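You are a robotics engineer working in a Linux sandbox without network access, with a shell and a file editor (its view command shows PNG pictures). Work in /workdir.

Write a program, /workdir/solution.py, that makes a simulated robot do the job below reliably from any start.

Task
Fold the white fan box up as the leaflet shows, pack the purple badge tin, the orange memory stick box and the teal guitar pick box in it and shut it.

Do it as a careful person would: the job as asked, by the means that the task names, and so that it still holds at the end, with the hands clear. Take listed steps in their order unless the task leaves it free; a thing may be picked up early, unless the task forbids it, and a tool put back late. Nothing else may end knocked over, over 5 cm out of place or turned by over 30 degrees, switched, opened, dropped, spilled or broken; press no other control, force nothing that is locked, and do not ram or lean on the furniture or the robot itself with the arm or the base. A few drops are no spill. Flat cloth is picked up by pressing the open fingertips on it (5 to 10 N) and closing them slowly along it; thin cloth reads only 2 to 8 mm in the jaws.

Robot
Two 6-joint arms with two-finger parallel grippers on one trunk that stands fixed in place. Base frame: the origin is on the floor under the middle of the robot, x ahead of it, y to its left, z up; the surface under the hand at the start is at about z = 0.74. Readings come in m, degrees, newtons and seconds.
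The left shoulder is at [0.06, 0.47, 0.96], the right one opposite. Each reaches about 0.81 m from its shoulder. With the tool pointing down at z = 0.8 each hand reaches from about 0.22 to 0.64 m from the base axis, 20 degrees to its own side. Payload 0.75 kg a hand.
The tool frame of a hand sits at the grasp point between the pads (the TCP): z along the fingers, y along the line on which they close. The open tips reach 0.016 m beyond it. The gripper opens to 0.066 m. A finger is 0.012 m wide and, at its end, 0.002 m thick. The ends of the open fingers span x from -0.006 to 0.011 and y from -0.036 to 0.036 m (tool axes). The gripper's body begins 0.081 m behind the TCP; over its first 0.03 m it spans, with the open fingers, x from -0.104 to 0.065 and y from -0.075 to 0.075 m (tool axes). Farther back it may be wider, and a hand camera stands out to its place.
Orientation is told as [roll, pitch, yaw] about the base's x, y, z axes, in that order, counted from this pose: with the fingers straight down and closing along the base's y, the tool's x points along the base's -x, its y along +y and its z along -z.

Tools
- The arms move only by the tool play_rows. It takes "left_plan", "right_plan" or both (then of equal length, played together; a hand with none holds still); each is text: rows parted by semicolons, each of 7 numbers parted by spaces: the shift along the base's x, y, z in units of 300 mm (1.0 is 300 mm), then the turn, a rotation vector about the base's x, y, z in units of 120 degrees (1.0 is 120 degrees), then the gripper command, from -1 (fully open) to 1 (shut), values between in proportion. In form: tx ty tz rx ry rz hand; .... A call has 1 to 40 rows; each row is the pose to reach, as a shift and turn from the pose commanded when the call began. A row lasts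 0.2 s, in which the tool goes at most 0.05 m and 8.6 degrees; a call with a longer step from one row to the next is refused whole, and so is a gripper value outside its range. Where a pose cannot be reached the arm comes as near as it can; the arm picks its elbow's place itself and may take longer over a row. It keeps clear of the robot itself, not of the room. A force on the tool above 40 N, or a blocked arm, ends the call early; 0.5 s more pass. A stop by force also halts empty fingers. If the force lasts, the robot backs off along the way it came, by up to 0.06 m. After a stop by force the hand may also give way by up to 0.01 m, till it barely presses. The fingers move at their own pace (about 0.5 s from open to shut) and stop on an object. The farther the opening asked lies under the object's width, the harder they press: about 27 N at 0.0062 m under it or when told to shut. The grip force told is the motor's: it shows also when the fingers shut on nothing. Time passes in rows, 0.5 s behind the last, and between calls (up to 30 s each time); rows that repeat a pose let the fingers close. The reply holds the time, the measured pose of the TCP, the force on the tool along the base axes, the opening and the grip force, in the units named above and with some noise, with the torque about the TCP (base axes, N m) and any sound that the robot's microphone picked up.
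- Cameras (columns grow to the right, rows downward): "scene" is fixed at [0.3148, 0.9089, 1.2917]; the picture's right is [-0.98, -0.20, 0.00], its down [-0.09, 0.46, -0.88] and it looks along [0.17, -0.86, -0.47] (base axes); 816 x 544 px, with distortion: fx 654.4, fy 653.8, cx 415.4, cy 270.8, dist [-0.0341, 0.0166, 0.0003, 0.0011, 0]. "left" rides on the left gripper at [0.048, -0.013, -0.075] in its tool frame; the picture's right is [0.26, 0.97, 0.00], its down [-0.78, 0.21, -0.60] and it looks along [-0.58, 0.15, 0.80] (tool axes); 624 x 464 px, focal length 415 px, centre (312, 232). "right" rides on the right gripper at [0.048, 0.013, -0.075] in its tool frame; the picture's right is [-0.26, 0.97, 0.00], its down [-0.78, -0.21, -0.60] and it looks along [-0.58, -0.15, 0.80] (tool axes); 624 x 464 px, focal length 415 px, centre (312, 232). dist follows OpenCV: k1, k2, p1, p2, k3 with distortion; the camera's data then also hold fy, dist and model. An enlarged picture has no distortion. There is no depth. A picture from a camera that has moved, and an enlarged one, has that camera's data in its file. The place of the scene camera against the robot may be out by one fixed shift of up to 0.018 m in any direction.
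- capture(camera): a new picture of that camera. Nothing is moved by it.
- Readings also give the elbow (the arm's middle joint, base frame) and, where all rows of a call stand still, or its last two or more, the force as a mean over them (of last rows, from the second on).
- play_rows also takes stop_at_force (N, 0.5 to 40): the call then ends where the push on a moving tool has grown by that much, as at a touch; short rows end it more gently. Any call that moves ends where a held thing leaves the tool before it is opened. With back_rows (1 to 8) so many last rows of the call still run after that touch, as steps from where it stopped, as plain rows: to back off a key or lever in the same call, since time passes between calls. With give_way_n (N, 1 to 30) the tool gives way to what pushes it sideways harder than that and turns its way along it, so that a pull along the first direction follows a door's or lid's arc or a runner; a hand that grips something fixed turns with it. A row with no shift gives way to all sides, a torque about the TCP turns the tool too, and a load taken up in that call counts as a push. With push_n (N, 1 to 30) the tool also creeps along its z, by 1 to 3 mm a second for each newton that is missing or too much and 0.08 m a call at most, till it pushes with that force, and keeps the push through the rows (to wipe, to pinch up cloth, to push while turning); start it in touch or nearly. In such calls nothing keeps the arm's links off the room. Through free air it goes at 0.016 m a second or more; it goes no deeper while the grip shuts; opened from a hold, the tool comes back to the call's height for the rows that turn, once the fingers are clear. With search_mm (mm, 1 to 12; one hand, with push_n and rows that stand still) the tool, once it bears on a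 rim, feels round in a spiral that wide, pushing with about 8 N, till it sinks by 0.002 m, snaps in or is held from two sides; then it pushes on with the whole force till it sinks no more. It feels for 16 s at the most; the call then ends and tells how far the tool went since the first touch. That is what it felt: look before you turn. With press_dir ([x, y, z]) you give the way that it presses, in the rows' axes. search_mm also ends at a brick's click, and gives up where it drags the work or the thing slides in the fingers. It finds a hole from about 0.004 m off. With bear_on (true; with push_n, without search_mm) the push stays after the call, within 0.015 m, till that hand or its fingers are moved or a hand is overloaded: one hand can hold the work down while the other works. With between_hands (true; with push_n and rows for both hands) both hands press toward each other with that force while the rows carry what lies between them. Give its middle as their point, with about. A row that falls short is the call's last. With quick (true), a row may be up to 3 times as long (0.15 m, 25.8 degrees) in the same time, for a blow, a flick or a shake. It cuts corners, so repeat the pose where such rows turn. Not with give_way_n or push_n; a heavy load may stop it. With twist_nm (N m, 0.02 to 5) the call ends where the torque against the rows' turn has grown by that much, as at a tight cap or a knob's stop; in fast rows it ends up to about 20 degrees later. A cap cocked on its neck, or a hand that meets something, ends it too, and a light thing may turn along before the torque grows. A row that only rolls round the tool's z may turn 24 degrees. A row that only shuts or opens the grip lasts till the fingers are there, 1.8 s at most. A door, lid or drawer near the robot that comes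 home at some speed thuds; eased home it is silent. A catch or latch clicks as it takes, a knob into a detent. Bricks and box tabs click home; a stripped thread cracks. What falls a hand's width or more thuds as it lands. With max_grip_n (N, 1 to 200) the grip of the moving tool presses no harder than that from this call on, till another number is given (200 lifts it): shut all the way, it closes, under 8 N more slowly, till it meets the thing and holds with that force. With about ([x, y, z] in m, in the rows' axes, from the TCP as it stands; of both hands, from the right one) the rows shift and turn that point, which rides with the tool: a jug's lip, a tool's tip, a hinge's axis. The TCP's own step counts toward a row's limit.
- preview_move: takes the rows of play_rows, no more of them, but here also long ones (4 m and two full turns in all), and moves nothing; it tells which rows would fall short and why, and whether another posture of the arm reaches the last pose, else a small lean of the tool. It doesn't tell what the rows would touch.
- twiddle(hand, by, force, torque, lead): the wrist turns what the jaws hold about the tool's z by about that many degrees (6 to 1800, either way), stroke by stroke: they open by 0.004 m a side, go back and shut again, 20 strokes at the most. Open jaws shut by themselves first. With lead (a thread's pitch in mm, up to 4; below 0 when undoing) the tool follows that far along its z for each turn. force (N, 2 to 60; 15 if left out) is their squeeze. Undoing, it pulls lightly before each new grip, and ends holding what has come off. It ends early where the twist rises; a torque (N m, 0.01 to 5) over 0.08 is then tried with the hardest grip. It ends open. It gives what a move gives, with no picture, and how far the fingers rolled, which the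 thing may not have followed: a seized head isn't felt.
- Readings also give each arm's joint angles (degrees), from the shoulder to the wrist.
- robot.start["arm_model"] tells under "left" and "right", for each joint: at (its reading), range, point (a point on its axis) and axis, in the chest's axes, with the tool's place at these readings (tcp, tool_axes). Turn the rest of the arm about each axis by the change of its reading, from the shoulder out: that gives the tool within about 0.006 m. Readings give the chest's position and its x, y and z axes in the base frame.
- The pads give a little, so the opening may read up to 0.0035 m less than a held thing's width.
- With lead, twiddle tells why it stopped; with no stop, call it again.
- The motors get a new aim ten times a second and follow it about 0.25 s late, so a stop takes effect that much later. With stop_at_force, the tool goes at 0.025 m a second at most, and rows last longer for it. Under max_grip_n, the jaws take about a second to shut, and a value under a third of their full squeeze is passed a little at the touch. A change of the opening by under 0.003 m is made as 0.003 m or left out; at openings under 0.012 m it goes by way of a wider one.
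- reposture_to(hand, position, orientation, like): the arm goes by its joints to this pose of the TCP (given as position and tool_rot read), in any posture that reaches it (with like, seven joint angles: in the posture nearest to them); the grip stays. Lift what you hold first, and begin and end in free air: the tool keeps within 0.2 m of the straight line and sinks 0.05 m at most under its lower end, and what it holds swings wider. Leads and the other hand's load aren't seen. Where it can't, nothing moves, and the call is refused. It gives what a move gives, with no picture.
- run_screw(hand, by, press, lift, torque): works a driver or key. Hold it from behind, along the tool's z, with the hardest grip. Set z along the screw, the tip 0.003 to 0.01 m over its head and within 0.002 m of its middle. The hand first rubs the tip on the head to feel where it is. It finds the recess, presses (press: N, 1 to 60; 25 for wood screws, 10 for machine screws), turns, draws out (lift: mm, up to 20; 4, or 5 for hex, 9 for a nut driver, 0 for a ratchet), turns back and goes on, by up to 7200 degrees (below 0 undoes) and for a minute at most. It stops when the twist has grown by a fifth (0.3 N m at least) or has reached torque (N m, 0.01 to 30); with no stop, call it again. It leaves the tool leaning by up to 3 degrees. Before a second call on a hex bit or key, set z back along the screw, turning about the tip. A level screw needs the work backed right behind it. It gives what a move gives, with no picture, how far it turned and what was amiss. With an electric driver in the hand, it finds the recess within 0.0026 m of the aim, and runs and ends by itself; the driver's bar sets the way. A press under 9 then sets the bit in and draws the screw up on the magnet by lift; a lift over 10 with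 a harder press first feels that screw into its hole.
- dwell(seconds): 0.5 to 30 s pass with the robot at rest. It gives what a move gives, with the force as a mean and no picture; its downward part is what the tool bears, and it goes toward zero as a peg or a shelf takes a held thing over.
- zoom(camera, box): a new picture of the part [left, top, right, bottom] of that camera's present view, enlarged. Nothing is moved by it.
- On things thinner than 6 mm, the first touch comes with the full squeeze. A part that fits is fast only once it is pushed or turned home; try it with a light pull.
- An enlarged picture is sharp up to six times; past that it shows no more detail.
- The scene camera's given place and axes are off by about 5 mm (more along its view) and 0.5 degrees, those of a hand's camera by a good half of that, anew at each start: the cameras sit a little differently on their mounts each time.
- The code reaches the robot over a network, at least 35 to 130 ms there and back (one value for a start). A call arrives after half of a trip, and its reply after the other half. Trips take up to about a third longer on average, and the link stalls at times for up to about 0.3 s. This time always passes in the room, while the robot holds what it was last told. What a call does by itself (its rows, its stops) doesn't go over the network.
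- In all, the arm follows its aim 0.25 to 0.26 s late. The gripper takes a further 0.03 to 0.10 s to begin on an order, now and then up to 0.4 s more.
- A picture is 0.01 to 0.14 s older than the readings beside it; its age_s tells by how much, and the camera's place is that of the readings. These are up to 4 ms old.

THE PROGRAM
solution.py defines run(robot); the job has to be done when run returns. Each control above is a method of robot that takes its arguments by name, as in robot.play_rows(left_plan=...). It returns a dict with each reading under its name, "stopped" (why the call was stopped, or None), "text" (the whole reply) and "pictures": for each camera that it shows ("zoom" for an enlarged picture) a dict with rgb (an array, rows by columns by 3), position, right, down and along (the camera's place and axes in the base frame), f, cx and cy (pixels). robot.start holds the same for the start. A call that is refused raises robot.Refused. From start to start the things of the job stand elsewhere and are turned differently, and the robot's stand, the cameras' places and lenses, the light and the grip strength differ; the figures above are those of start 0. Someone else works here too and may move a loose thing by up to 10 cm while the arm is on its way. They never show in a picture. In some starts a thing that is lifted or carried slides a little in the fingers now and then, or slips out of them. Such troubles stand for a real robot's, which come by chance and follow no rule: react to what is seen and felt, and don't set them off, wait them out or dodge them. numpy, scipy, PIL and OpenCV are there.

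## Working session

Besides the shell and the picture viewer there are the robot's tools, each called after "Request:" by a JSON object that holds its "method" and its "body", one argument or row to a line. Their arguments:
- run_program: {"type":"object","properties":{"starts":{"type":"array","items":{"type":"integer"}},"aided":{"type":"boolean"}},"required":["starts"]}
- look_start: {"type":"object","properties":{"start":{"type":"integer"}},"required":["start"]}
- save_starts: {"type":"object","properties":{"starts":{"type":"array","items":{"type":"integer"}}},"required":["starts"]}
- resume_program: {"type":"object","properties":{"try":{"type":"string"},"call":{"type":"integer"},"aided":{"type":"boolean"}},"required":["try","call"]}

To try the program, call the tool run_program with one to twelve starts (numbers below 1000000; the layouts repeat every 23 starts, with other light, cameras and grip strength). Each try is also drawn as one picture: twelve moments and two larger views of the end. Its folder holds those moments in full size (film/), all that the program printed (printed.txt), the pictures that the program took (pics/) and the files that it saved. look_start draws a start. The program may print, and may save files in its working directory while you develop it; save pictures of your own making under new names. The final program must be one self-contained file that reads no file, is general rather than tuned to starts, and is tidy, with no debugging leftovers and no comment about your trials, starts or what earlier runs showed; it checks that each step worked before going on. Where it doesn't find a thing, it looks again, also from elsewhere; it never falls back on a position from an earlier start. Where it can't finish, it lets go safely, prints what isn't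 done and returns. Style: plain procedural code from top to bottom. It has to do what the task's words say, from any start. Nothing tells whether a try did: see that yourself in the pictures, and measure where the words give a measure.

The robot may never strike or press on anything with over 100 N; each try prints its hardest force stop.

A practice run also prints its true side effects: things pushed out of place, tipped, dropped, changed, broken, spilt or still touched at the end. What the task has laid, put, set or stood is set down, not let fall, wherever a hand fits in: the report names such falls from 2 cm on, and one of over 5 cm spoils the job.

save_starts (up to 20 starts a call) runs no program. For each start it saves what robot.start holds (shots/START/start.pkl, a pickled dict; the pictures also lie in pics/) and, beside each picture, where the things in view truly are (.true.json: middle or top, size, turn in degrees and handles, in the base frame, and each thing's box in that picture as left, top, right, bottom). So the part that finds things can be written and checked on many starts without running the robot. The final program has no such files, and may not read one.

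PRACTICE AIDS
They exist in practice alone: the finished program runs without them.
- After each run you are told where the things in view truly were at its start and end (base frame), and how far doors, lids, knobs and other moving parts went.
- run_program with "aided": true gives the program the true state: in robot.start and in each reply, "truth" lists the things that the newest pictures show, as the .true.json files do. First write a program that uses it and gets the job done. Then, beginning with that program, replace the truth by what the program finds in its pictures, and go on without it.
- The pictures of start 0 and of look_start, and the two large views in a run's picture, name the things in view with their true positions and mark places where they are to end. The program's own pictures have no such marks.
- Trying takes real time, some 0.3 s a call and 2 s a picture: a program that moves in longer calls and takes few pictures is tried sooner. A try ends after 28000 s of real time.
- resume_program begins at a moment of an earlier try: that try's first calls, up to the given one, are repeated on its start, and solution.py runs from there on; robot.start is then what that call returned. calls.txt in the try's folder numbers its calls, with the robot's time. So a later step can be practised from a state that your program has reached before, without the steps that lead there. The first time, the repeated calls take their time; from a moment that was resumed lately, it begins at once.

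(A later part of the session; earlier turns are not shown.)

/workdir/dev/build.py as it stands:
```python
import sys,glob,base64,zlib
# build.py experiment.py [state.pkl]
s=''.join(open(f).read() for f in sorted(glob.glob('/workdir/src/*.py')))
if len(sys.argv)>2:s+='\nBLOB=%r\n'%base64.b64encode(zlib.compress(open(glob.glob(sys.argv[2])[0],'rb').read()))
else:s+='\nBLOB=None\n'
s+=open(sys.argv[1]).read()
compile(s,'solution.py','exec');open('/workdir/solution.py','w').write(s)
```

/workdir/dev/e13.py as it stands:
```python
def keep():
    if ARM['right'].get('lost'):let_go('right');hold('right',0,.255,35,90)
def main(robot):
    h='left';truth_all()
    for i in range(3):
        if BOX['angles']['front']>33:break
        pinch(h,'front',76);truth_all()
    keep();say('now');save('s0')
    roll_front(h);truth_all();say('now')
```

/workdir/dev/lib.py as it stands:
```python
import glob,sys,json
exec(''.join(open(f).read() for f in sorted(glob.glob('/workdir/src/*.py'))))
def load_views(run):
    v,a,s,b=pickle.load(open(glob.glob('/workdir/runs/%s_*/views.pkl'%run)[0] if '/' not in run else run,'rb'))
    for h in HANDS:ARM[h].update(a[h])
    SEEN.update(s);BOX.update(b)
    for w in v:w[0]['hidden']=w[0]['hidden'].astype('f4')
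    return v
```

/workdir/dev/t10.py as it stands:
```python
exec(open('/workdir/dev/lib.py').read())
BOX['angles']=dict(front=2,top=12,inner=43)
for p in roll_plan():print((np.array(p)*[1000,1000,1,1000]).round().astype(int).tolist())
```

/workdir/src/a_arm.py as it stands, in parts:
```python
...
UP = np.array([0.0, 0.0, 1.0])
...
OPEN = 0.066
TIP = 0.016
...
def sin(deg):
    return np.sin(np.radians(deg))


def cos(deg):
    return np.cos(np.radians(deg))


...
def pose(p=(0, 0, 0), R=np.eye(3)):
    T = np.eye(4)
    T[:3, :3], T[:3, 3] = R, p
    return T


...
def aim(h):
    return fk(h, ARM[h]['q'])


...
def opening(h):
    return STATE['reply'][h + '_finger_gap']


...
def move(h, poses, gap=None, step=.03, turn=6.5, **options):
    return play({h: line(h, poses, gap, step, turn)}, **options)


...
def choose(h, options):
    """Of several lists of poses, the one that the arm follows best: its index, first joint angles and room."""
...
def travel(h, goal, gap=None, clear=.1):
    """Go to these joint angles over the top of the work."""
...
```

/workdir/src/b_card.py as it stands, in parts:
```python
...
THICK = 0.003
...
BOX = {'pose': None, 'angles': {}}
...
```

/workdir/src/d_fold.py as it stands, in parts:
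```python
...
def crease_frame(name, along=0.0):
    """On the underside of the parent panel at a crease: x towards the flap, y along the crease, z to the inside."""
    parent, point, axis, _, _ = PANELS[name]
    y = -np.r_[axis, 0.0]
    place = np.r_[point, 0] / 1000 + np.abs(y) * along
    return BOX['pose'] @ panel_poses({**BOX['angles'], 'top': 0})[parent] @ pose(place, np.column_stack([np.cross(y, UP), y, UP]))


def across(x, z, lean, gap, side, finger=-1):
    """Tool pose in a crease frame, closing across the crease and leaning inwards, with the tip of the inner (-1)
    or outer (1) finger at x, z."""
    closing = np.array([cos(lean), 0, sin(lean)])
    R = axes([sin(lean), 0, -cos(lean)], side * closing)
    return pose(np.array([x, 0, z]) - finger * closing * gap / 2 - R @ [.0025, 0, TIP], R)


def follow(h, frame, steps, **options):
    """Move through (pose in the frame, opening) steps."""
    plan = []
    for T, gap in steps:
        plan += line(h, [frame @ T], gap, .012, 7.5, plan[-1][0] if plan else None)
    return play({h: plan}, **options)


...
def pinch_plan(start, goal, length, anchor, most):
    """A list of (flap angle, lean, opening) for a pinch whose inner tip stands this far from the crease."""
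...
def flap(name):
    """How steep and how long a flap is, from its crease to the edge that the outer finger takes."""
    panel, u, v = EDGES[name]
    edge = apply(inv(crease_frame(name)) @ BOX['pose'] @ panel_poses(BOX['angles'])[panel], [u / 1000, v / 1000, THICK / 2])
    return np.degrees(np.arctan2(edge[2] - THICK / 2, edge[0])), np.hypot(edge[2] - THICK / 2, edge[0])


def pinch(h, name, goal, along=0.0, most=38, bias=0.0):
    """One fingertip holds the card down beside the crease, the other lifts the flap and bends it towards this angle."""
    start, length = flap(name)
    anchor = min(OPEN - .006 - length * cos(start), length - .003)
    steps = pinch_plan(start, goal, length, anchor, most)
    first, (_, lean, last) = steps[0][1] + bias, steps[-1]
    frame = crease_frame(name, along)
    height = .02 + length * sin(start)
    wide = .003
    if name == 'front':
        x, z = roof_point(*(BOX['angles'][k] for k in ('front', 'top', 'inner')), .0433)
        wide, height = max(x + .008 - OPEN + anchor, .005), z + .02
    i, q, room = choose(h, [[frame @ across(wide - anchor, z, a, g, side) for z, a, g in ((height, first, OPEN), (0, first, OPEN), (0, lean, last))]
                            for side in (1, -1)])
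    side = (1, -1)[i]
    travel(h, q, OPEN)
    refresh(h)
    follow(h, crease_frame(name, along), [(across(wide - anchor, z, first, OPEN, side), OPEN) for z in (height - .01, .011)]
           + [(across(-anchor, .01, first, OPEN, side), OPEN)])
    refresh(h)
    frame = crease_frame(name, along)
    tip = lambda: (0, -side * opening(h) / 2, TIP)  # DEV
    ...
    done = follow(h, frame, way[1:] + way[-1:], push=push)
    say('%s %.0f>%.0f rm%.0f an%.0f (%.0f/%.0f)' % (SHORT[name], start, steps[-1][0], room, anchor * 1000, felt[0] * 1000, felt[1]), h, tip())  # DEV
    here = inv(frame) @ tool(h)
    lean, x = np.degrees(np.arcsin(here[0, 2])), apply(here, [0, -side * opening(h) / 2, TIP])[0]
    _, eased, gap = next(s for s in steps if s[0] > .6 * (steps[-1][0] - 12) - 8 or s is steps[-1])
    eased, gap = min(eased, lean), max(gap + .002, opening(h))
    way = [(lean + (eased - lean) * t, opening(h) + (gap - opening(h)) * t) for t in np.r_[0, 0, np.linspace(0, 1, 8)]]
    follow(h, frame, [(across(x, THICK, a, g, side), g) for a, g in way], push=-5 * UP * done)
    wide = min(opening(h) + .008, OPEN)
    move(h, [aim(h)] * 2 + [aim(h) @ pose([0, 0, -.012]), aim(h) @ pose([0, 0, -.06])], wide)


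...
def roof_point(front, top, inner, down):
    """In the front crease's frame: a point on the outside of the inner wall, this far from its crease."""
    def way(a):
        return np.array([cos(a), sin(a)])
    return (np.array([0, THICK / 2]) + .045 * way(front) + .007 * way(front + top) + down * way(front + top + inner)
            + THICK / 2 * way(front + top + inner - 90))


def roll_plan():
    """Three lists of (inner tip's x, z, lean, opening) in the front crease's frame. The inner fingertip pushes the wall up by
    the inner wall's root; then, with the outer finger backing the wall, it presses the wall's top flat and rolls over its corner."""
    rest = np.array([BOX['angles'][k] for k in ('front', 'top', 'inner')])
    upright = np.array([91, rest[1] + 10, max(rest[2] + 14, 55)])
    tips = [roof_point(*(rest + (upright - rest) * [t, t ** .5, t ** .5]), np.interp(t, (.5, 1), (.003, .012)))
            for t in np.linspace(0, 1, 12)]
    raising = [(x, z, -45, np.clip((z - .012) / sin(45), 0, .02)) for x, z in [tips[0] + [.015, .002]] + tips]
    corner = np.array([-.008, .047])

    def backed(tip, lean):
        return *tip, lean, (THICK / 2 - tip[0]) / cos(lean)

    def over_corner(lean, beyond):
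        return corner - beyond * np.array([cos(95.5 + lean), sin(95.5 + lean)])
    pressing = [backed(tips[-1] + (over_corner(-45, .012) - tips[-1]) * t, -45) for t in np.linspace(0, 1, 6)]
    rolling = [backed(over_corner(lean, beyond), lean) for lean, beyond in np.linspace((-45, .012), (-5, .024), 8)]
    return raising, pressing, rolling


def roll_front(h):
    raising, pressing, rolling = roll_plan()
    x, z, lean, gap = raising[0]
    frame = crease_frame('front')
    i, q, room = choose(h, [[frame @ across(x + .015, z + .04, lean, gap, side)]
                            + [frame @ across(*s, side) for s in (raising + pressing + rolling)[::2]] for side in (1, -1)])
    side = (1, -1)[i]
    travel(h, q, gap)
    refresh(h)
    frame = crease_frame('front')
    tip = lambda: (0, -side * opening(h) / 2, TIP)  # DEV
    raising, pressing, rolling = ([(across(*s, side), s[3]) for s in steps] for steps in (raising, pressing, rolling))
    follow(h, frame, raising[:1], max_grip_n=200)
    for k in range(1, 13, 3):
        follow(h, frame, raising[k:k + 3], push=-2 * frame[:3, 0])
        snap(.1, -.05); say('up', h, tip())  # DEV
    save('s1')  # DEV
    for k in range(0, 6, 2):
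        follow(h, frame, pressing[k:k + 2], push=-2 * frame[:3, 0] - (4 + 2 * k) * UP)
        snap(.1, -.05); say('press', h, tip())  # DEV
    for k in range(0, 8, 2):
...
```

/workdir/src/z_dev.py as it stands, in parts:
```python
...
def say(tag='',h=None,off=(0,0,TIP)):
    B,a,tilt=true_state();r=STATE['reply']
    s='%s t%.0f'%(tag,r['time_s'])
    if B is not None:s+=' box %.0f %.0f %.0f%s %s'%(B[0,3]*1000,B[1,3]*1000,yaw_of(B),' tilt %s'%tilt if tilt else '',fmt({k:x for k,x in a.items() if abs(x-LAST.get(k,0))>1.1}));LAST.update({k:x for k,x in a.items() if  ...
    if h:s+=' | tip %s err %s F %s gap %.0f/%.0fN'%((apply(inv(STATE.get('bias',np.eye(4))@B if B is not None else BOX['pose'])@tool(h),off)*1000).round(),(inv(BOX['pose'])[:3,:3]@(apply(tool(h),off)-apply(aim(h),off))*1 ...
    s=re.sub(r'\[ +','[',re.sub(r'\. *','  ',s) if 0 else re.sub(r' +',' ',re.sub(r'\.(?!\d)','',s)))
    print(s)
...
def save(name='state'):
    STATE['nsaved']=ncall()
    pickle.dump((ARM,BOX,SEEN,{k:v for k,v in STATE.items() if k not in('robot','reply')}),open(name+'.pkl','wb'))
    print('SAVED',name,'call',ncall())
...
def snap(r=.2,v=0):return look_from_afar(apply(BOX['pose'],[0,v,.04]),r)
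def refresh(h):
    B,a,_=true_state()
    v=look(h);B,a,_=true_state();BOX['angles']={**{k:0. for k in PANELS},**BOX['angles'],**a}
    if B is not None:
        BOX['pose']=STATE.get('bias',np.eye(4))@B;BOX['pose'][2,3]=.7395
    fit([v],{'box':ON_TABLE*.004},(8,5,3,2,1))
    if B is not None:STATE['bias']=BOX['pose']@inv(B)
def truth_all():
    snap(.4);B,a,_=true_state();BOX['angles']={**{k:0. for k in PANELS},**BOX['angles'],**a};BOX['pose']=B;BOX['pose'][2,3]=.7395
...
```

View /workdir/dev/v.png

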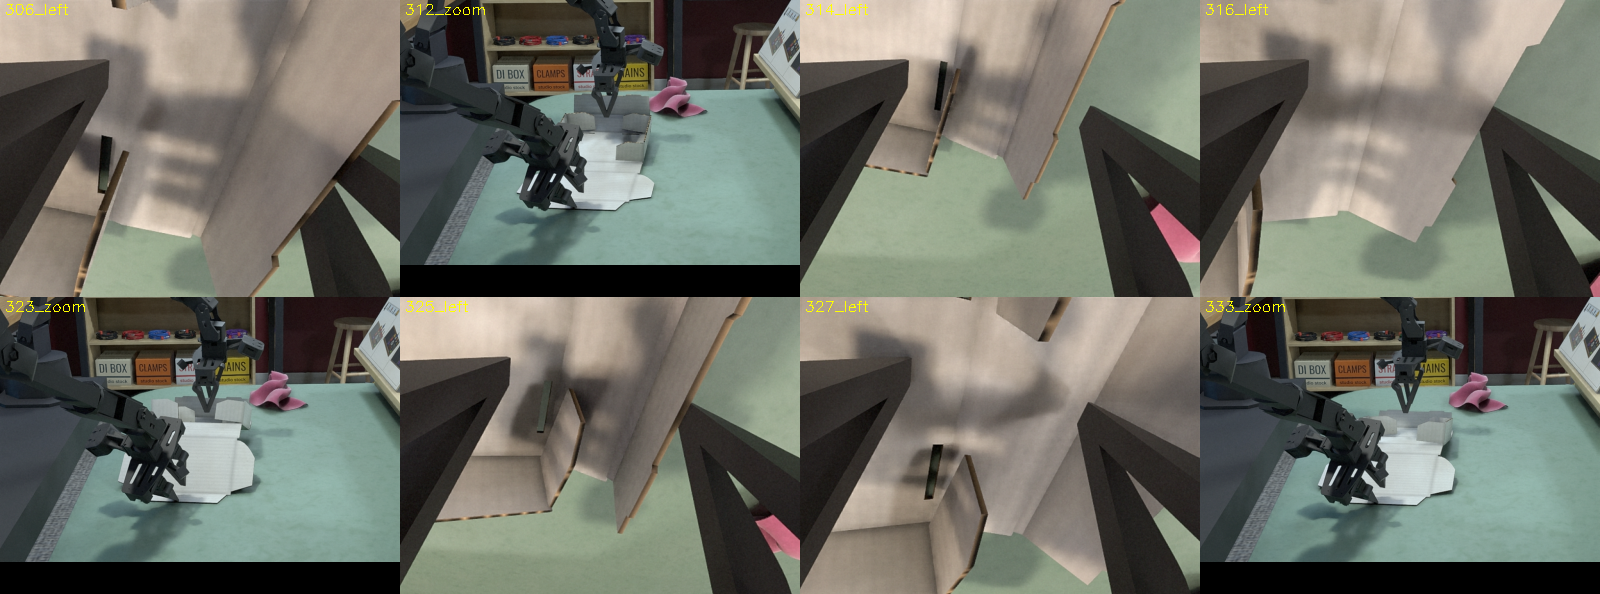

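```bash
cd /workdir; python3 - <<'E'
s=open('src/d_fold.py').read()
a=s.index("def roll_plan")
s=s[:a]+'''def roll_plan():
    """Three lists of (outer tip's x, z, lean, opening) in the front crease's frame. The outer finger raises the wall and backs
    it; the inner one presses the wall's top flat and rolls over its corner."""
    start = BOX['angles']['front']
    raising = [(.05 * cos(start) + .013, .036 * sin(start) - .004, -15, OPEN)]
    for a in np.linspace(start, 92, 8):
        off = THICK / 2 + .014 * np.tan(np.radians(max(70 - a, 0)))
        raising.append((.033 * cos(a) + off * sin(a), .033 * sin(a) - off * cos(a), -15, OPEN))
    x = raising[-1][0]
    raising += [(x, z, lean, OPEN) for z, lean in np.linspace((.034, -23), (.04, -55), 5)]
    corner = np.array([-.008, .047])

    def over_corner(lean, beyond):
        tip = corner - beyond * np.array([cos(95.5 + lean), sin(95.5 + lean)])
        gap = (THICK / 2 - tip[0]) / cos(lean)
        return x, tip[1] + gap * sin(lean), lean, gap - .002
    pressing = np.linspace(raising[-1][:3] + (.03,), over_corner(-55, .009), 6)
    rolling = [over_corner(lean, beyond) for lean, beyond in np.linspace((-55, .009), (-5, .024), 8)]
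    return raising, pressing, rolling


def roll_front(h):
    raising, pressing, rolling = roll_plan()
    x, z, lean, gap = raising[0]
    frame = crease_frame('front')
    i, q, room = choose(h, [[frame @ across(x, z + .06, lean, gap, side, 1)]
                            + [frame @ across(*s, side, 1) for s in [*raising, *pressing, *rolling][::2]] for side in (1, -1)])
    side = (1, -1)[i]
    travel(h, q, gap)
    refresh(h)
    frame = crease_frame('front')
    tip = lambda: (0, side * opening(h) / 2, TIP)  # DEV
    raising, pressing, rolling = ([(across(*s, side, 1), s[3]) for s in steps] for steps in (raising, pressing, rolling))
    follow(h, frame, raising[:1], max_grip_n=200)
    follow(h, frame, raising[1:], push=-3 * frame[:3, 0])
    snap(.1, -.05); say('up %.0f' % room, h, tip())  # DEV
    save('s1')  # DEV
    for k in range(0, 6, 2):
        follow(h, frame, pressing[k:k + 2], push=-3 * frame[:3, 0] - (2 + 2 * k) * UP)
        snap(.1, -.05); say('press', h, tip())  # DEV
    for k in range(0, 8, 2):
        follow(h, frame, rolling[k:k + 2], push=-3 * frame[:3, 0] - 10 * UP)
        snap(.1, -.05); say('roll', h, tip())  # DEV
    follow(h, frame, [(rolling[-1][0], 0)] * 3, push=-3 * frame[:3, 0] - 10 * UP)
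    snap(.1, -.05); say('shut', h, tip())  # DEV
    save('s2')  # DEV
    for gap in (.02, .06):
        follow(h, frame, [(across(gap / 2 - .004, .019, 0, gap, side, 1), gap)] * 2)
        snap(.1, -.05); say('open', h, tip())  # DEV
'''
open('src/d_fold.py','w').write(s)
E
cat > dev/e14.py <<'E'
def main(robot):
    h='left';truth_all()
    roll_front(h);truth_all();say('now')
E
python3 dev/build.py dev/e14.py 'runs/036_*/s1.pkl';sed -i 's/front=2,top=12,inner=43/front=45,top=6,inner=82/' dev/t10.py; python3 dev/t10.py
```

```text
[[48, 21, -15, 66], [29, 18, -15, 66], [25, 22, -15, 66], [21, 26, -15, 66], [16, 29, -15, 66], [12, 31, -15, 66], [8, 32, -15, 66], [4, 33, -15, 66], [0, 33, -15, 66], [0, 34, -23, 66], [0, 36, -31, 66], [0, 37, -39, 66], [0, 38, -47, 66], [0, 40, -55, 66]]
[[0, 40, -55, 30], [0, 36, -55, 29], [0, 31, -55, 29], [0, 27, -55, 28], [0, 22, -55, 27], [0, 18, -55, 26]]
[[0, 18, -55, 26], [0, 20, -48, 23], [0, 21, -41, 21], [0, 22, -34, 18], [0, 23, -26, 16], [0, 23, -19, 13], [0, 23, -12, 10], [0, 22, -5, 7]]
```

Request:
{"method": "resume_program", "body": {
  "try": "runs/036_start19",
  "call": 323,
  "aided": true
}}

```text
start 19: the program ran to its end; ended at 536 s after 27 calls; force stops 0; side effects: fan box roll is still touched; fan box flap is still touched; picture: runs/043_start19/film.png
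truly, at the start (base frame, m): white fan box middle [0.355, 0.093, 0.741], turned -80.0 degrees; purple badge tin middle [0.318, -0.175, 0.758], turned -101.0 degrees; white fan box inside top [0.357, 0.094, 0.743], turned -80.0 degrees; orange memory stick box middle [0.382, -0.223, 0.757], turned -120.0 degrees; teal guitar pick box middle [0.46, -0.239, 0.757], turned -104.0 degrees; white fan box front wall middle [0.265, 0.078, 0.741], turned to -0.0 degrees (shut 90.0, open 0.0); white fan box left side middle [0.337, 0.201, 0.741], turned to 0.0 degrees (shut 90.0, open 0.0); white fan box back wall middle [0.446, 0.109, 0.741], turned to -0.0 degrees (shut 90.0, open 0.0); white fan box wall top middle [0.239, 0.074, 0.741], turned to -0.0 degrees (shut 90.0, open 0.0); white fan box left front ear middle [0.244, 0.185, 0.741], turned to -0.0 degrees (shut 90.0, open 0.0); white fan box right side middle [0.373, -0.014, 0.741], turned to 0.0 degrees (shut 90.0, open 0.0); white fan box inner wall middle [0.214, 0.069, 0.741], turned to -0.0 degrees (shut 90.0, open 0.0); white fan box left back ear middle [0.427, 0.216, 0.741], turned to 0.0 degrees (shut 90.0, open 0.0); brown goods board middle [0.386, -0.214, 0.744], turned -113.0 degrees; white fan box right front ear middle [0.28, -0.03, 0.741], turned to -0.0 degrees (shut 90.0, open 0.0); white fan box right back ear middle [0.463, 0.001, 0.741], turned to 0.0 degrees (shut 90.0, open 0.0)
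truly, at the end (base frame, m): white fan box middle [0.41, 0.389, 0.742], turned 172.0 degrees; purple badge tin middle [0.318, -0.175, 0.758], turned -101.0 degrees; white fan box inside top [0.41, 0.388, 0.743], turned 172.0 degrees; orange memory stick box middle [0.382, -0.223, 0.757], turned -120.0 degrees; teal guitar pick box middle [0.46, -0.239, 0.757], turned -104.0 degrees; white fan box inner wall middle [0.42, 0.462, 0.792], turned to 82.8 degrees (shut 90.0, open 0.0); white fan box front wall middle [0.421, 0.47, 0.76], turned to 56.7 degrees (shut 90.0, open 0.0); white fan box lid flap middle [0.375, 0.132, 0.741], turned to 0.0 degrees (shut 90.0, open 0.0); white fan box wall top middle [0.423, 0.483, 0.783], turned to 23.9 degrees (shut 90.0, open 0.0); white fan box left front ear middle [0.478, 0.449, 0.766], turned to 84.8 degrees (shut 90.0, open 0.0); white fan box right front ear middle [0.36, 0.465, 0.765], turned to 85.7 degrees (shut 90.0, open 0.0); white fan box lid middle [0.386, 0.213, 0.742], turned to -0.3 degrees (shut 90.0, open 0.0); white fan box left side middle [0.497, 0.378, 0.764], turned to 85.6 degrees (shut 90.0, open 0.0); white fan box right side middle [0.323, 0.401, 0.764], turned to 87.1 degrees (shut 90.0, open 0.0); white fan box right lid wing middle [0.288, 0.223, 0.742], turned to 0.1 degrees (shut 90.0, open 0.0); white fan box left lid wing middle [0.484, 0.197, 0.742], turned to 0.1 degrees (shut 90.0, open 0.0)
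truly, parts that move: white fan box front wall turns from 90 (shut) to 0 (open) degrees: -0 at the start, -0 to 90.6 on the way, 56.7 at the end; white fan box left side turns from 90 (shut) to 0 (open) degrees: 0 at the start, 0 to 87.4 on the way, 85.6 at the end; white fan box back wall turns from 90 (shut) to 0 (open) degrees: -0 at the start, -0 to -0 on the way, -0 at the end; white fan box wall top turns from 90 (shut) to 0 (open) degrees: -0 at the start, -0 to 54.8 on the way, 23.9 at the end; white fan box left front ear turns from 90 (shut) to 0 (open) degrees: -0 at the start, -0 to 90.9 on the way, 84.8 at the end; white fan box right side turns from 90 (shut) to 0 (open) degrees: 0 at the start, 0 to 87.5 on the way, 87.1 at the end; white fan box inner wall turns from 90 (shut) to 0 (open) degrees: -0 at the start, -0 to 123.1 on the way, 82.8 at the end; white fan box left back ear turns from 90 (shut) to 0 (open) degrees: 0 at the start, 0 to 0 on the way, 0 at the end
up 21 t520 box 410 389 172 tilt 4 sL=81 sR=83 feL=90 feR=90 F=90 T=6 I=82 | tip [1 -69 33] err [2 1 -2] F [6 0 2] gap 66/0N
SAVED s1 call 329
press t521 box 410 389 172 tilt 1 feL=91 feR=91 I=84 | tip [0 -70 31] err [2 -0 -4] F [3 -3 3] gap 30/1N
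press t522 box 410 389 172 T=10 I=106 | tip [0 -70 24] err [2 -1 -3] F [5 -2 12] gap 29/5N
press t524 box 410 389 172 sL=83 T=15 I=110 | tip [-1 -70 20] err [1 -0 3] F [8 -1 26] gap 30/12N
roll t526 box 410 389 172 T=16 I=115 | tip [-1 -70 24] err [1 -1 4] F [-0 -5 15] gap 25/10N
roll t528 box 410 389 172 sL=85 sR=85 T=20 I=118 | tip [-1 -70 30] err [0 -1 7] F [3 -5 20] gap 19/9N
roll t530 box 410 389 172 sL=86 sR=86 feR=90 T=32 I=122 | tip [-2 -71 31] err [-0 -1 7] F [2 -5 20] gap 15/10N
roll t532 box 410 389 172 T=49 | tip [-2 -70 28] err [-0 0 6] F [-1 -4 18] gap 10/17N
shut t533 box 410 389 172 tilt 2 sL=87 sR=87 T=54 tk=1 | tip [-2 -71 27] err [-1 -1 5] F [-0 -5 19] gap 8/34N
SAVED s2 call 345
open t535 box 410 389 172 feL=90 T=38 tk=0 | tip [0 -72 18] err [2 3 -2] F [2 1 3] gap 21/0N
open t536 box 410 389 172 sL=86 feL=85 feR=86 F=57 T=24 I=83 | tip [-1 -95 18] err [0 0 -1] F [-3 -1 -4] gap 60/0N
now t536 box 410 389 172 
SAVED state call 350
```

```bash
cd /workdir; python3 - <<'E'
import cv2,glob,numpy as np
a=sorted(glob.glob('runs/043_*/pics/*zoom.png'));b=sorted(glob.glob('runs/036_*/pics/*zoom.png'))
ims=[cv2.imread(f) for f in (a[-4],b[-2])]
print(ims[0].shape)
cv2.imwrite('dev/v.png',np.vstack([cv2.resize((255*(i[200:400,230:700]/255.)**.6).astype('u1'),None,fx=2.6,fy=2.6,interpolation=cv2.INTER_CUBIC) for i in ims]))
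E
```

```text
(542, 816, 3)
```

View /workdir/dev/v.png

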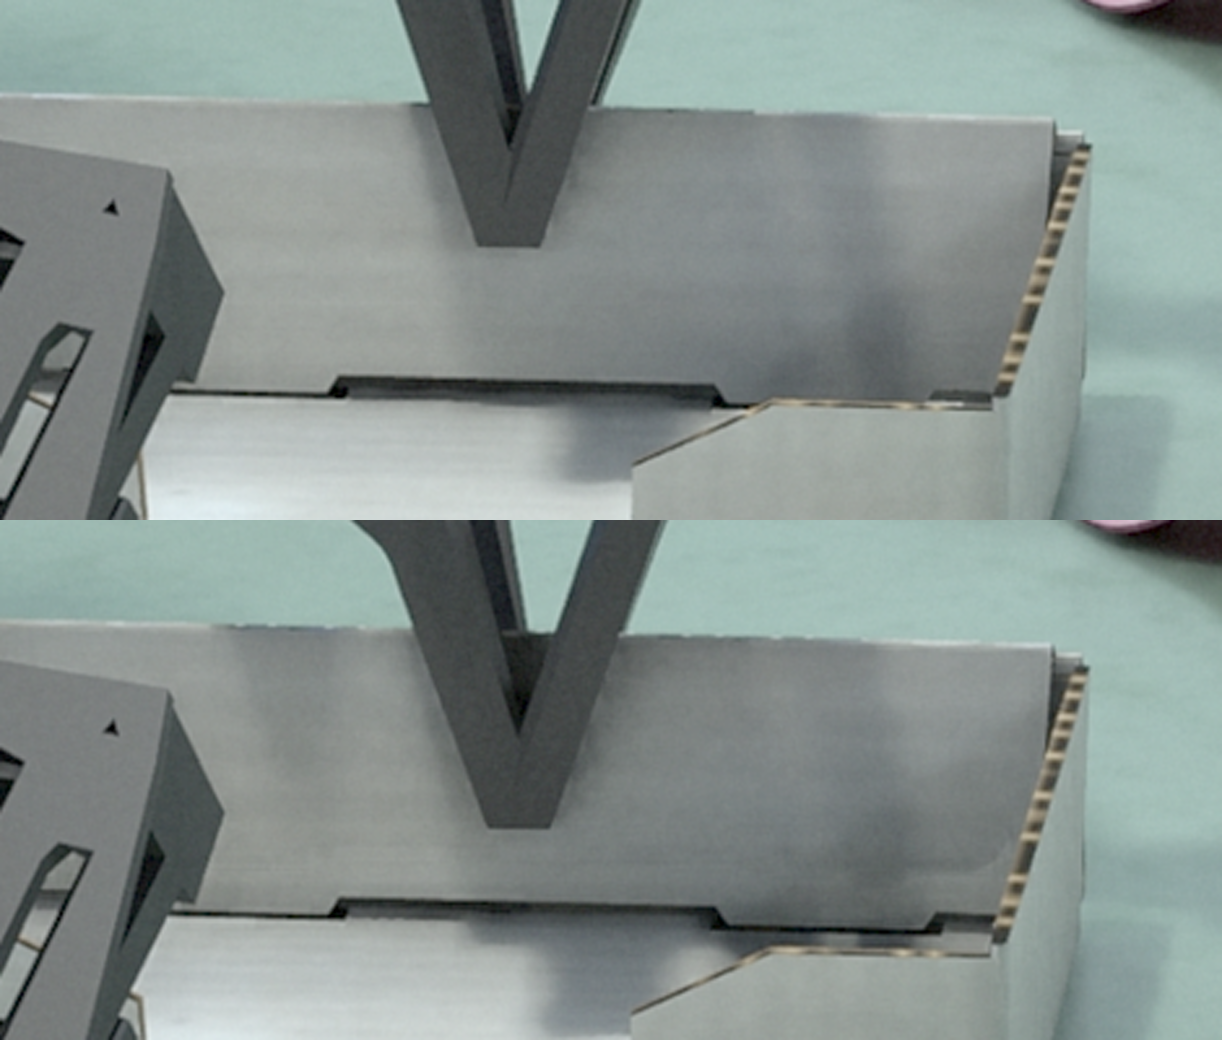

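```bash
cd /workdir; cp src/d_fold.py dev/old_fold2.py; python3 - <<'E'
s=open('src/d_fold.py').read()
a=s.index("def roll_plan")
s=s[:a]+'''def roll_plan():
    """Three lists of (inner tip's x, z, lean, opening) in the front crease's frame. The inner fingertip pushes the wall up by
    the inner wall's root; then, with the outer finger backing the wall, it presses the wall's top flat and rolls over its corner."""
    rest = np.array([BOX['angles'][k] for k in ('front', 'top', 'inner')])
    upright = np.array([91, rest[1] + 10, rest[2] + 12])
    tips = [roof_point(*(rest + (upright - rest) * [t, t ** .5, t ** .5]), np.interp(t, (.5, 1), (.003, .0095)))
            for t in np.linspace(0, 1, 12)]
    raising = [(x, z, -40, .017) for x, z in [tips[0] + [.015, .002]] + tips]
    corner = np.array([-.008, .047])

    def backed(tip, lean):
        return *tip, lean, (THICK / 2 - tip[0]) / cos(lean) - .001

    def over_corner(lean, beyond):
        return corner - beyond * np.array([cos(95.5 + lean), sin(95.5 + lean)])
    pressing = [backed(tips[-1] + (over_corner(-40, .009) - tips[-1]) * t, -40) for t in np.linspace(0, 1, 6)]
    rolling = [backed(over_corner(lean, beyond), lean) for lean, beyond in np.linspace((-40, .009), (-5, .024), 8)]
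    return raising, pressing, rolling


def roll_front(h):
    raising, pressing, rolling = roll_plan()
    x, z, lean, gap = raising[0]
    frame = crease_frame('front')
    i, q, room = choose(h, [[frame @ across(x + .015, z + .04, lean, gap, side)]
                            + [frame @ across(*s, side) for s in (raising + pressing + rolling)[::2]] for side in (1, -1)])
    side = (1, -1)[i]
    travel(h, q, gap)
    refresh(h)
    frame = crease_frame('front')
    tip = lambda: (0, -side * opening(h) / 2, TIP)  # DEV
    raising, pressing, rolling = ([(across(*s, side), s[3]) for s in steps] for steps in roll_plan())
    follow(h, frame, raising[:1], max_grip_n=200)
    for k in range(1, 13, 4):
        follow(h, frame, raising[k:k + 4], push=-2 * frame[:3, 0])
        snap(.1, -.05); say('up', h, tip())  # DEV
    save('s1')  # DEV
    for k in range(0, 6, 2):
        follow(h, frame, pressing[k:k + 2], push=-2 * frame[:3, 0] - (4 + 2 * k) * UP)
        snap(.1, -.05); say('press', h, tip())  # DEV
    for k in range(0, 8, 2):
        follow(h, frame, rolling[k:k + 2], push=-2 * frame[:3, 0] - 10 * UP)
        snap(.1, -.05); say('roll', h, tip())  # DEV
    follow(h, frame, [(rolling[-1][0], 0)] * 3, push=-2 * frame[:3, 0] - 10 * UP)
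    snap(.1, -.05); say('shut', h, tip())  # DEV
    save('s2')  # DEV
    for gap in (.02, .06):
        follow(h, frame, [(across(gap / 2 - .004, .019, 0, gap, side, 1), gap)] * 2)
        snap(.1, -.05); say('open', h, tip())  # DEV
'''
a=s.index("def pinch(h");b=s.index("    refresh(h)\n    frame = crease_frame(name, along)\n    tip")
s=s[:a]+'''def pinch_entry(name):
    """For a flap as it stands: its angle and length, the inner tip's distance from the crease, how much farther out the hand
    has to come down, and from which height."""
    start, length = flap(name)
    anchor = min(OPEN - .006 - length * cos(start), length - .003)
    if name != 'front':
        return start, length, anchor, .003, .02 + length * sin(start)
    x, z = roof_point(*(BOX['angles'][k] for k in ('front', 'top', 'inner')), .0433)
    return start, length, anchor, max(x + .009 - OPEN + anchor, .005), z + .02


def pinch(h, name, goal, along=0.0, most=38):
    """One fingertip holds the card down beside the crease, the other lifts the flap and bends it towards this angle."""
    start, length, anchor, wide, height = pinch_entry(name)
    steps = pinch_plan(start, goal, length, anchor, most)
    first, (_, lean, last) = steps[0][1], steps[-1]
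    frame = crease_frame(name, along)
    i, q, room = choose(h, [[frame @ across(wide - anchor, z, a, g, side) for z, a, g in ((height, first, OPEN), (0, first, OPEN), (0, lean, last))]
                            for side in (1, -1)])
    side = (1, -1)[i]
    travel(h, q, OPEN)
    refresh(h)
    start, length, anchor, wide, height = pinch_entry(name)
    steps = pinch_plan(start, goal, length, anchor, most)
    first, low = steps[0][1], .011 + max(wide - anchor, 0) * np.tan(np.radians(min(start, 45)))
    follow(h, crease_frame(name, along), [(across(wide - anchor, z, first, OPEN, side), OPEN) for z in (height - .01, low)]
           + [(across(-anchor, .01, first, OPEN, side), OPEN)])
'''+s[b:]
s=s.replace("""    wide = min(opening(h) + .008, OPEN)
    move(h, [aim(h)] * 2 + [aim(h) @ pose([0, 0, -.012]), aim(h) @ pose([0, 0, -.06])], wide)
""","""    if name == 'front':
        follow(h, frame, [(across(x + dx, z, a, OPEN, side), OPEN) for dx, z, a in ((0, THICK, eased), (0, .014, 0), (.012, .02, 0), (.012, .085, 0))])
    else:
        move(h, [aim(h)] * 2 + [aim(h) @ pose([0, 0, -.012]), aim(h) @ pose([0, 0, -.06])], min(opening(h) + .008, OPEN))
""")
open('src/d_fold.py','w').write(s)
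E
python3 dev/build.py dev/e13.py 'runs/038_*/s0.pkl';sed -i 's/front=45,top=6,inner=82/front=38,top=12,inner=43/' dev/t10.py; python3 dev/t10.py
```

```text
[[56, 40, -40, 17], [41, 38, -40, 17], [37, 41, -40, 17], [34, 44, -40, 17], [30, 47, -40, 17], [26, 49, -40, 17], [21, 51, -40, 17], [16, 53, -40, 17], [11, 55, -40, 17], [5, 56, -40, 17], [-1, 57, -40, 17], [-7, 57, -40, 17], [-13, 56, -40, 17]]
[[-13, 56, -40, 17], [-13, 53, -40, 17], [-13, 50, -40, 18], [-13, 46, -40, 18], [-13, 43, -40, 18], [-13, 40, -40, 18]]
[[-13, 40, -40, 18], [-13, 37, -35, 17], [-14, 35, -30, 16], [-13, 32, -25, 15], [-12, 30, -20, 14], [-11, 28, -15, 12], [-10, 25, -10, 10], [-8, 23, -5, 8]]
```

Request:
{"method": "resume_program", "body": {
  "try": "runs/038_start19",
  "call": 253,
  "aided": true
}}

```text
start 19: the program ran to its end; ended at 484 s after 61 calls; force stops 2, the hardest at 43 N; side effects: fan box front is still touched; picture: runs/044_start19/film.png
truly, at the start (base frame, m): white fan box middle [0.355, 0.093, 0.741], turned -80.0 degrees; purple badge tin middle [0.318, -0.175, 0.758], turned -101.0 degrees; white fan box inside top [0.357, 0.094, 0.743], turned -80.0 degrees; orange memory stick box middle [0.382, -0.223, 0.757], turned -120.0 degrees; teal guitar pick box middle [0.46, -0.239, 0.757], turned -104.0 degrees; white fan box front wall middle [0.265, 0.078, 0.741], turned to -0.0 degrees (shut 90.0, open 0.0); white fan box left side middle [0.337, 0.201, 0.741], turned to 0.0 degrees (shut 90.0, open 0.0); white fan box back wall middle [0.446, 0.109, 0.741], turned to -0.0 degrees (shut 90.0, open 0.0); white fan box wall top middle [0.239, 0.074, 0.741], turned to -0.0 degrees (shut 90.0, open 0.0); white fan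 box left front ear middle [0.244, 0.185, 0.741], turned to -0.0 degrees (shut 90.0, open 0.0); white fan box right side middle [0.373, -0.014, 0.741], turned to 0.0 degrees (shut 90.0, open 0.0); white fan box inner wall middle [0.214, 0.069, 0.741], turned to -0.0 degrees (shut 90.0, open 0.0); white fan box left back ear middle [0.427, 0.216, 0.741], turned to 0.0 degrees (shut 90.0, open 0.0); brown goods board middle [0.386, -0.214, 0.744], turned -113.0 degrees; white fan box right front ear middle [0.28, -0.03, 0.741], turned to -0.0 degrees (shut 90.0, open 0.0); white fan box right back ear middle [0.463, 0.001, 0.741], turned to 0.0 degrees (shut 90.0, open 0.0)
truly, at the end (base frame, m): white fan box middle [0.408, 0.39, 0.742], turned 172.0 degrees; purple badge tin middle [0.318, -0.175, 0.758], turned -101.0 degrees; white fan box inside top [0.407, 0.388, 0.743], turned 172.0 degrees; orange memory stick box middle [0.382, -0.223, 0.757], turned -120.0 degrees; teal guitar pick box middle [0.46, -0.239, 0.757], turned -104.0 degrees; white fan box inner wall middle [0.419, 0.464, 0.797], turned to 43.8 degrees (shut 90.0, open 0.0); white fan box front wall middle [0.419, 0.471, 0.76], turned to 54.5 degrees (shut 90.0, open 0.0); white fan box lid flap middle [0.37, 0.132, 0.742], turned to -0.0 degrees (shut 90.0, open 0.0); white fan box wall top middle [0.421, 0.483, 0.782], turned to 47.2 degrees (shut 90.0, open 0.0); white fan box left front ear middle [0.477, 0.449, 0.766], turned to 84.3 degrees (shut 90.0, open 0.0); white fan box right front ear middle [0.359, 0.465, 0.765], turned to 85.4 degrees (shut 90.0, open 0.0); white fan box lid middle [0.382, 0.213, 0.742], turned to 0.0 degrees (shut 90.0, open 0.0); white fan box left side middle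 [0.495, 0.377, 0.764], turned to 85.6 degrees (shut 90.0, open 0.0); white fan box right side middle [0.321, 0.402, 0.764], turned to 87.0 degrees (shut 90.0, open 0.0); white fan box right lid wing middle [0.284, 0.225, 0.742], turned to 0.1 degrees (shut 90.0, open 0.0); white fan box left lid wing middle [0.479, 0.196, 0.742], turned to 0.1 degrees (shut 90.0, open 0.0)
truly, parts that move: white fan box front wall turns from 90 (shut) to 0 (open) degrees: -0 at the start, -0 to 92.9 on the way, 54.5 at the end; white fan box left side turns from 90 (shut) to 0 (open) degrees: 0 at the start, 0 to 88.8 on the way, 85.6 at the end; white fan box back wall turns from 90 (shut) to 0 (open) degrees: -0 at the start, -0 to -0 on the way, -0 at the end; white fan box wall top turns from 90 (shut) to 0 (open) degrees: -0 at the start, -0 to 85.2 on the way, 47.2 at the end; white fan box left front ear turns from 90 (shut) to 0 (open) degrees: -0 at the start, -0 to 108.2 on the way, 84.3 at the end; white fan box right side turns from 90 (shut) to 0 (open) degrees: 0 at the start, 0 to 88.8 on the way, 87 at the end; white fan box inner wall turns from 90 (shut) to 0 (open) degrees: -0 at the start, -0 to 79.1 on the way, 43.8 at the end; white fan box left back ear turns from 90 (shut) to 0 (open) degrees: 0 at the start, 0 to 0 on the way, 0 at the end
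F 2>49 rm25 an8 (58/9) t424 box 404 388 172 sL=85 sR=86 feL=83 feR=84 F=46 T=23 I=62 | tip [-2 -65 4] err [1 -3 -0] F [8 -5 28] gap 54/8N
F 22>72 rm25 an13 (59/10) t440 box 404 388 172 sR=85 feL=86 feR=86 F=68 T=17 I=46 | tip [0 -59 4] err [3 -2 0] F [13 -5 31] gap 51/8N
F 34>76 rm25 an17 (49/2) t455 box 404 388 172 sL=82 feL=88 feR=88 F=80 T=12 I=43 | tip [-1 -56 4] err [2 -1 -2] F [11 -4 25] gap 42/0N
now t461 box 404 388 172 feL=83 feR=84 F=40
SAVED s0 call 284
up t467 box 404 388 172 F=58 | tip [-2 -97 48] err [1 0 -1] F [-6 -6 -3] gap 17/0N
up t468 box 404 388 172 tilt 1 sR=84 feL=87 feR=87 F=76 | tip [-1 -80 54] err [2 -1 -1] F [-5 -6 -3] gap 17/0N
up t470 box 404 388 172 tilt 1 feL=98 feR=101 F=92 T=15 | tip [-1 -64 56] err [2 -8 1] F [-6 -9 -2] gap 17/0N
SAVED s1 call 293
press t471 box 404 388 172 sL=81 feL=104 feR=108 T=22 I=45 | tip [-2 -63 55] err [1 -7 1] F [6 -5 16] gap 18/3N
press t472 box 404 388 172 feL=108 feR=116 F=93 T=38 I=53 | tip [-2 -60 53] err [1 -5 5] F [10 -5 29] gap 19/7N
ENDED stopped in row 2 (left hand): the force on the tool passed its limit a
press t474 box 404 388 172 feL=94 feR=93 F=90 T=40 | tip [-2 -60 52] err [0 0 0] F [1 -1 5] gap 21/2N
roll t475 box 407 388 171 sL=82 feL=96 feR=97 T=43 I=59 | tip [-1 -58 51] err [-2 -4 13] F [6 -6 29] gap 19/7N
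ENDED stopped in row 2 (left hand): the force on the tool passed its limit a
roll t477 box 407 388 171 feL=94 feR=93 T=36 I=58 | tip [-1 -59 53] err [0 0 0] F [6 2 8] gap 15/1N
roll t479 box 408 387 171 sL=89 sR=89 feL=90 feR=90 F=88 T=85 I=79 | tip [-2 -58 33] err [-5 -0 4] F [-4 -2 12] gap 13/9N
roll t480 box 408 387 171 | tip [-3 -58 31] err [-5 2 7] F [-2 -1 17] gap 13/33N
shut t481 box 408 387 171 | tip [-3 -58 31] err [-5 2 7] F [1 -1 16] gap 13/33N
SAVED s2 call 309
open t482 box 408 390 172 T=84 | tip [-2 -52 20] err [-3 1 1] F [-1 -1 6] gap 18/3N
open t484 box 408 390 172 sL=86 sR=87 feL=84 feR=85 F=54 T=47 I=44 | tip [-1 -34 20] err [-3 -1 1] F [-5 1 -5] gap 60/0N
now t484 box 408 390 172 
SAVED state call 314
```

```bash
cd /workdir; python3 - <<'E'
s=open('src/d_fold.py').read()
a=s.index("def roll_plan")
s=s[:a]+'''def roll_plan():
    """Three lists of (inner tip's x, z, lean, opening) in the front crease's frame. The inner fingertip pushes the wall up by
    the inner wall's root; then, with the outer finger backing the wall, it presses the wall's top flat and slides down inside."""
    rest = np.array([BOX['angles'][k] for k in ('front', 'top', 'inner')])
    upright = np.array([89, rest[1] + 4, rest[2] + 5])
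    tips = [roof_point(*(rest + (upright - rest) * [t, t ** .3, t ** .3]), .011) for t in np.linspace(0, 1, 8)]

    def backed(x, z, lean):
        return x, z, lean, (THICK / 2 - x) / cos(lean)
    first = backed(*tips[-1], -40)
    raising = [(x, z, -40, first[3]) for x, z in [tips[0] + [.012, .006]] + tips]
    pressing = [backed(*s) for s in np.linspace(first[:3], (-.014, .039, -35), 6)]
    rolling = [backed(*s) for s in np.linspace((-.016, .036, -30), (-.023, .021, 5), 6)]
    return raising, pressing, rolling


def roll_front(h):
    raising, pressing, rolling = roll_plan()
    x, z, lean, gap = raising[0]
    frame = crease_frame('front')
    i, q, room = choose(h, [[frame @ across(x + .015, z + .04, lean, gap, side)]
                            + [frame @ across(*s, side) for s in (raising + pressing + rolling)[::2]] for side in (1, -1)])
    side = (1, -1)[i]
    travel(h, q, gap)
    refresh(h)
    frame = crease_frame('front')
    tip = lambda: (0, -side * opening(h) / 2, TIP)  # DEV
    raising, pressing, rolling = ([(across(*s, side), s[3]) for s in steps] for steps in roll_plan())
    follow(h, frame, raising[:1], max_grip_n=200)
    follow(h, frame, raising[1:], push=-2 * frame[:3, 0])
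    snap(.1, -.05); say('up', h, tip())  # DEV
    for k in range(0, 6, 2):
        follow(h, frame, pressing[k:k + 2], push=-2 * frame[:3, 0] - 5 * UP)
        snap(.1, -.05); say('press', h, tip())  # DEV
    for k in range(0, 6, 3):
        follow(h, frame, rolling[k:k + 3], push=-2 * frame[:3, 0])
        snap(.1, -.05); say('roll', h, tip())  # DEV
    save('s1')  # DEV
    for gaps in ((.021, .018), (.015, .012), (.009, .006), (0, 0)):
        follow(h, frame, [(across(.003, .023, 5, max(gap, .01), side, 1), gap) for gap in gaps], push=-2 * frame[:3, 0])
        snap(.1, -.05); say('shut', h, tip())  # DEV
    save('s2')  # DEV
    for gap in (.012, .02, .06):
        follow(h, frame, [(across(gap / 2 - .004, .019, 0, gap, side, 1), gap)] * 2)
        snap(.1, -.05); say('open', h, tip())  # DEV
'''
open('src/d_fold.py','w').write(s)
E
python3 dev/build.py dev/e14.py 'runs/044_*/s0.pkl';python3 dev/t10.py
```

```text
[[53, 52, -40, 15], [41, 46, -40, 15], [34, 51, -40, 15], [27, 54, -40, 15], [20, 57, -40, 15], [13, 59, -40, 15], [5, 60, -40, 15], [-3, 60, -40, 15], [-10, 60, -40, 15]]
[[-10, 60, -40, 15], [-11, 55, -39, 16], [-12, 51, -38, 17], [-12, 47, -37, 17], [-13, 43, -36, 18], [-14, 39, -35, 19]]
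[[-16, 36, -30, 20], [-17, 33, -23, 21], [-19, 30, -16, 21], [-20, 27, -9, 22], [-22, 24, -2, 23], [-23, 21, 5, 25]]
```

Request:
{"method": "resume_program", "body": {
  "try": "runs/044_start19",
  "call": 284,
  "aided": true
}}

```text
start 19: the program ran to its end; ended at 485 s after 31 calls; force stops 1, the hardest at 53 N; side effects: fan box roll is still touched; fan box flap is still touched; picture: runs/045_start19/film.png
truly, at the start (base frame, m): white fan box middle [0.355, 0.093, 0.741], turned -80.0 degrees; purple badge tin middle [0.318, -0.175, 0.758], turned -101.0 degrees; white fan box inside top [0.357, 0.094, 0.743], turned -80.0 degrees; orange memory stick box middle [0.382, -0.223, 0.757], turned -120.0 degrees; teal guitar pick box middle [0.46, -0.239, 0.757], turned -104.0 degrees; white fan box front wall middle [0.265, 0.078, 0.741], turned to -0.0 degrees (shut 90.0, open 0.0); white fan box left side middle [0.337, 0.201, 0.741], turned to 0.0 degrees (shut 90.0, open 0.0); white fan box back wall middle [0.446, 0.109, 0.741], turned to -0.0 degrees (shut 90.0, open 0.0); white fan box wall top middle [0.239, 0.074, 0.741], turned to -0.0 degrees (shut 90.0, open 0.0); white fan box left front ear middle [0.244, 0.185, 0.741], turned to -0.0 degrees (shut 90.0, open 0.0); white fan box right side middle [0.373, -0.014, 0.741], turned to 0.0 degrees (shut 90.0, open 0.0); white fan box inner wall middle [0.214, 0.069, 0.741], turned to -0.0 degrees (shut 90.0, open 0.0); white fan box left back ear middle [0.427, 0.216, 0.741], turned to 0.0 degrees (shut 90.0, open 0.0); brown goods board middle [0.386, -0.214, 0.744], turned -113.0 degrees; white fan box right front ear middle [0.28, -0.03, 0.741], turned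 to -0.0 degrees (shut 90.0, open 0.0); white fan box right back ear middle [0.463, 0.001, 0.741], turned to 0.0 degrees (shut 90.0, open 0.0)
truly, at the end (base frame, m): white fan box middle [0.406, 0.392, 0.742], turned 172.0 degrees; purple badge tin middle [0.318, -0.175, 0.758], turned -101.0 degrees; white fan box inside top [0.406, 0.39, 0.743], turned 172.0 degrees; orange memory stick box middle [0.382, -0.223, 0.757], turned -120.0 degrees; teal guitar pick box middle [0.46, -0.239, 0.757], turned -104.0 degrees; white fan box inner wall middle [0.417, 0.465, 0.798], turned to 71.4 degrees (shut 90.0, open 0.0); white fan box front wall middle [0.418, 0.472, 0.761], turned to 58.9 degrees (shut 90.0, open 0.0); white fan box lid flap middle [0.368, 0.135, 0.742], turned to -0.0 degrees (shut 90.0, open 0.0); white fan box wall top middle [0.42, 0.484, 0.784], turned to 20.7 degrees (shut 90.0, open 0.0); white fan box left front ear middle [0.476, 0.451, 0.766], turned to 85.1 degrees (shut 90.0, open 0.0); white fan box right front ear middle [0.358, 0.468, 0.765], turned to 86.0 degrees (shut 90.0, open 0.0); white fan box lid middle [0.38, 0.216, 0.742], turned to 0.0 degrees (shut 90.0, open 0.0); white fan box left side middle [0.494, 0.379, 0.764], turned to 85.6 degrees (shut 90.0, open 0.0); white fan box right side middle [0.32, 0.405, 0.764], turned to 87.1 degrees (shut 90.0, open 0.0); white fan box right lid wing middle [0.282, 0.227, 0.742], turned to 0.1 degrees (shut 90.0, open 0.0); white fan box left lid wing middle [0.478, 0.198, 0.742], turned to 0.1 degrees (shut 90.0, open 0.0)
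truly, parts that move: white fan box front wall turns from 90 (shut) to 0 (open) degrees: -0 at the start, -0 to 90.8 on the way, 58.9 at the end; white fan box left side turns from 90 (shut) to 0 (open) degrees: 0 at the start, 0 to 87.4 on the way, 85.6 at the end; white fan box back wall turns from 90 (shut) to 0 (open) degrees: -0 at the start, -0 to -0 on the way, -0 at the end; white fan box wall top turns from 90 (shut) to 0 (open) degrees: -0 at the start, -0 to 46.3 on the way, 20.7 at the end; white fan box left front ear turns from 90 (shut) to 0 (open) degrees: -0 at the start, -0 to 92.5 on the way, 85.1 at the end; white fan box right side turns from 90 (shut) to 0 (open) degrees: 0 at the start, 0 to 87.4 on the way, 87.1 at the end; white fan box inner wall turns from 90 (shut) to 0 (open) degrees: -0 at the start, -0 to 124.3 on the way, 71.4 at the end; white fan box left back ear turns from 90 (shut) to 0 (open) degrees: 0 at the start, 0 to 83.2 on the way, 83.2 at the end
up t468 box 404 388 172 sL=82 sR=84 feL=91 feR=91 F=90 T=14 I=45 | tip [-1 -58 61] err [2 1 0] F [-6 -7 -3] gap 15/0N
press t469 box 404 388 172 T=17 I=59 | tip [-1 -57 57] err [1 1 1] F [-1 -5 16] gap 15/2N
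press t470 box 404 388 172 I=61 | tip [-2 -57 55] err [1 0 9] F [5 -4 35] gap 15/0N
ENDED stopped in row 2 (left hand): the force on the tool passed its limit a
press t472 box 405 388 172 I=57 | tip [-1 -56 58] err [0 0 0] F [3 1 4] gap 19/0N
roll t473 box 407 388 171 feL=92 feR=93 T=27 I=92 | tip [-5 -49 45] err [-6 1 14] F [2 -3 18] gap 21/3N
roll t475 box 407 388 171 sL=84 feR=92 beL=83 T=30 I=105 | tip [-7 -45 34] err [-8 1 12] F [4 -1 26] gap 26/5N
SAVED s1 call 300
shut t476 box 407 388 171 sL=85 sR=85 feL=91 T=32 I=112 | tip [-7 -49 33] err [-8 3 10] F [4 0 11] gap 21/18N
shut t478 box 407 388 171 sL=87 sR=87 feL=90 feR=90 T=38 I=123 | tip [-7 -56 33] err [-8 3 10] F [6 0 9] gap 14/9N
shut t479 box 407 388 171 T=42 | tip [-7 -58 33] err [-8 3 10] F [3 1 9] gap 12/27N
shut t480 box 407 388 171 T=46 | tip [-7 -59 33] err [-8 2 10] F [4 -0 8] gap 11/24N
SAVED s2 call 308
open t482 box 407 389 171 T=43 | tip [-5 -56 24] err [-6 1 5] F [1 2 7] gap 13/10N
open t483 box 407 392 171 T=36 I=122 | tip [-5 -51 24] err [-5 0 4] F [1 0 5] gap 18/2N
open t485 box 406 392 172 sL=86 feL=85 feR=86 F=59 T=21 I=71 | tip [-3 -32 22] err [-2 -1 3] F [-2 1 3] gap 60/1N
now t485 box 406 392 172 
SAVED state call 315
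```

```bash
cd /workdir; python3 - <<'E'
s=open('src/d_fold.py').read()
a=s.index("    first = backed(*tips[-1], -40)");b=s.index("    rolling = [backed(*s) for s in np.linspace((-.016")
s=s[:a]+'''    raising = [(x, z, -40, .023) for x, z in [tips[0] + [.012, .006]] + tips]
    pressing = [(-.012, .056, -40, .023), (-.013, .052, -40, .022)] + [backed(*s) for s in np.linspace((-.0135, .048, -40), (-.014, .039, -35), 4)]
'''+s[b:]
open('src/d_fold.py','w').write(s)
E
python3 dev/build.py dev/e14.py 'runs/044_*/s0.pkl';python3 dev/t10.py
```

```text
[[53, 52, -40, 23], [41, 46, -40, 23], [34, 51, -40, 23], [27, 54, -40, 23], [20, 57, -40, 23], [13, 59, -40, 23], [5, 60, -40, 23], [-3, 60, -40, 23], [-10, 60, -40, 23]]
[[-12, 56, -40, 23], [-13, 52, -40, 22], [-14, 48, -40, 20], [-14, 45, -38, 19], [-14, 42, -37, 19], [-14, 39, -35, 19]]
[[-16, 36, -30, 20], [-17, 33, -23, 21], [-19, 30, -16, 21], [-20, 27, -9, 22], [-22, 24, -2, 23], [-23, 21, 5, 25]]
```

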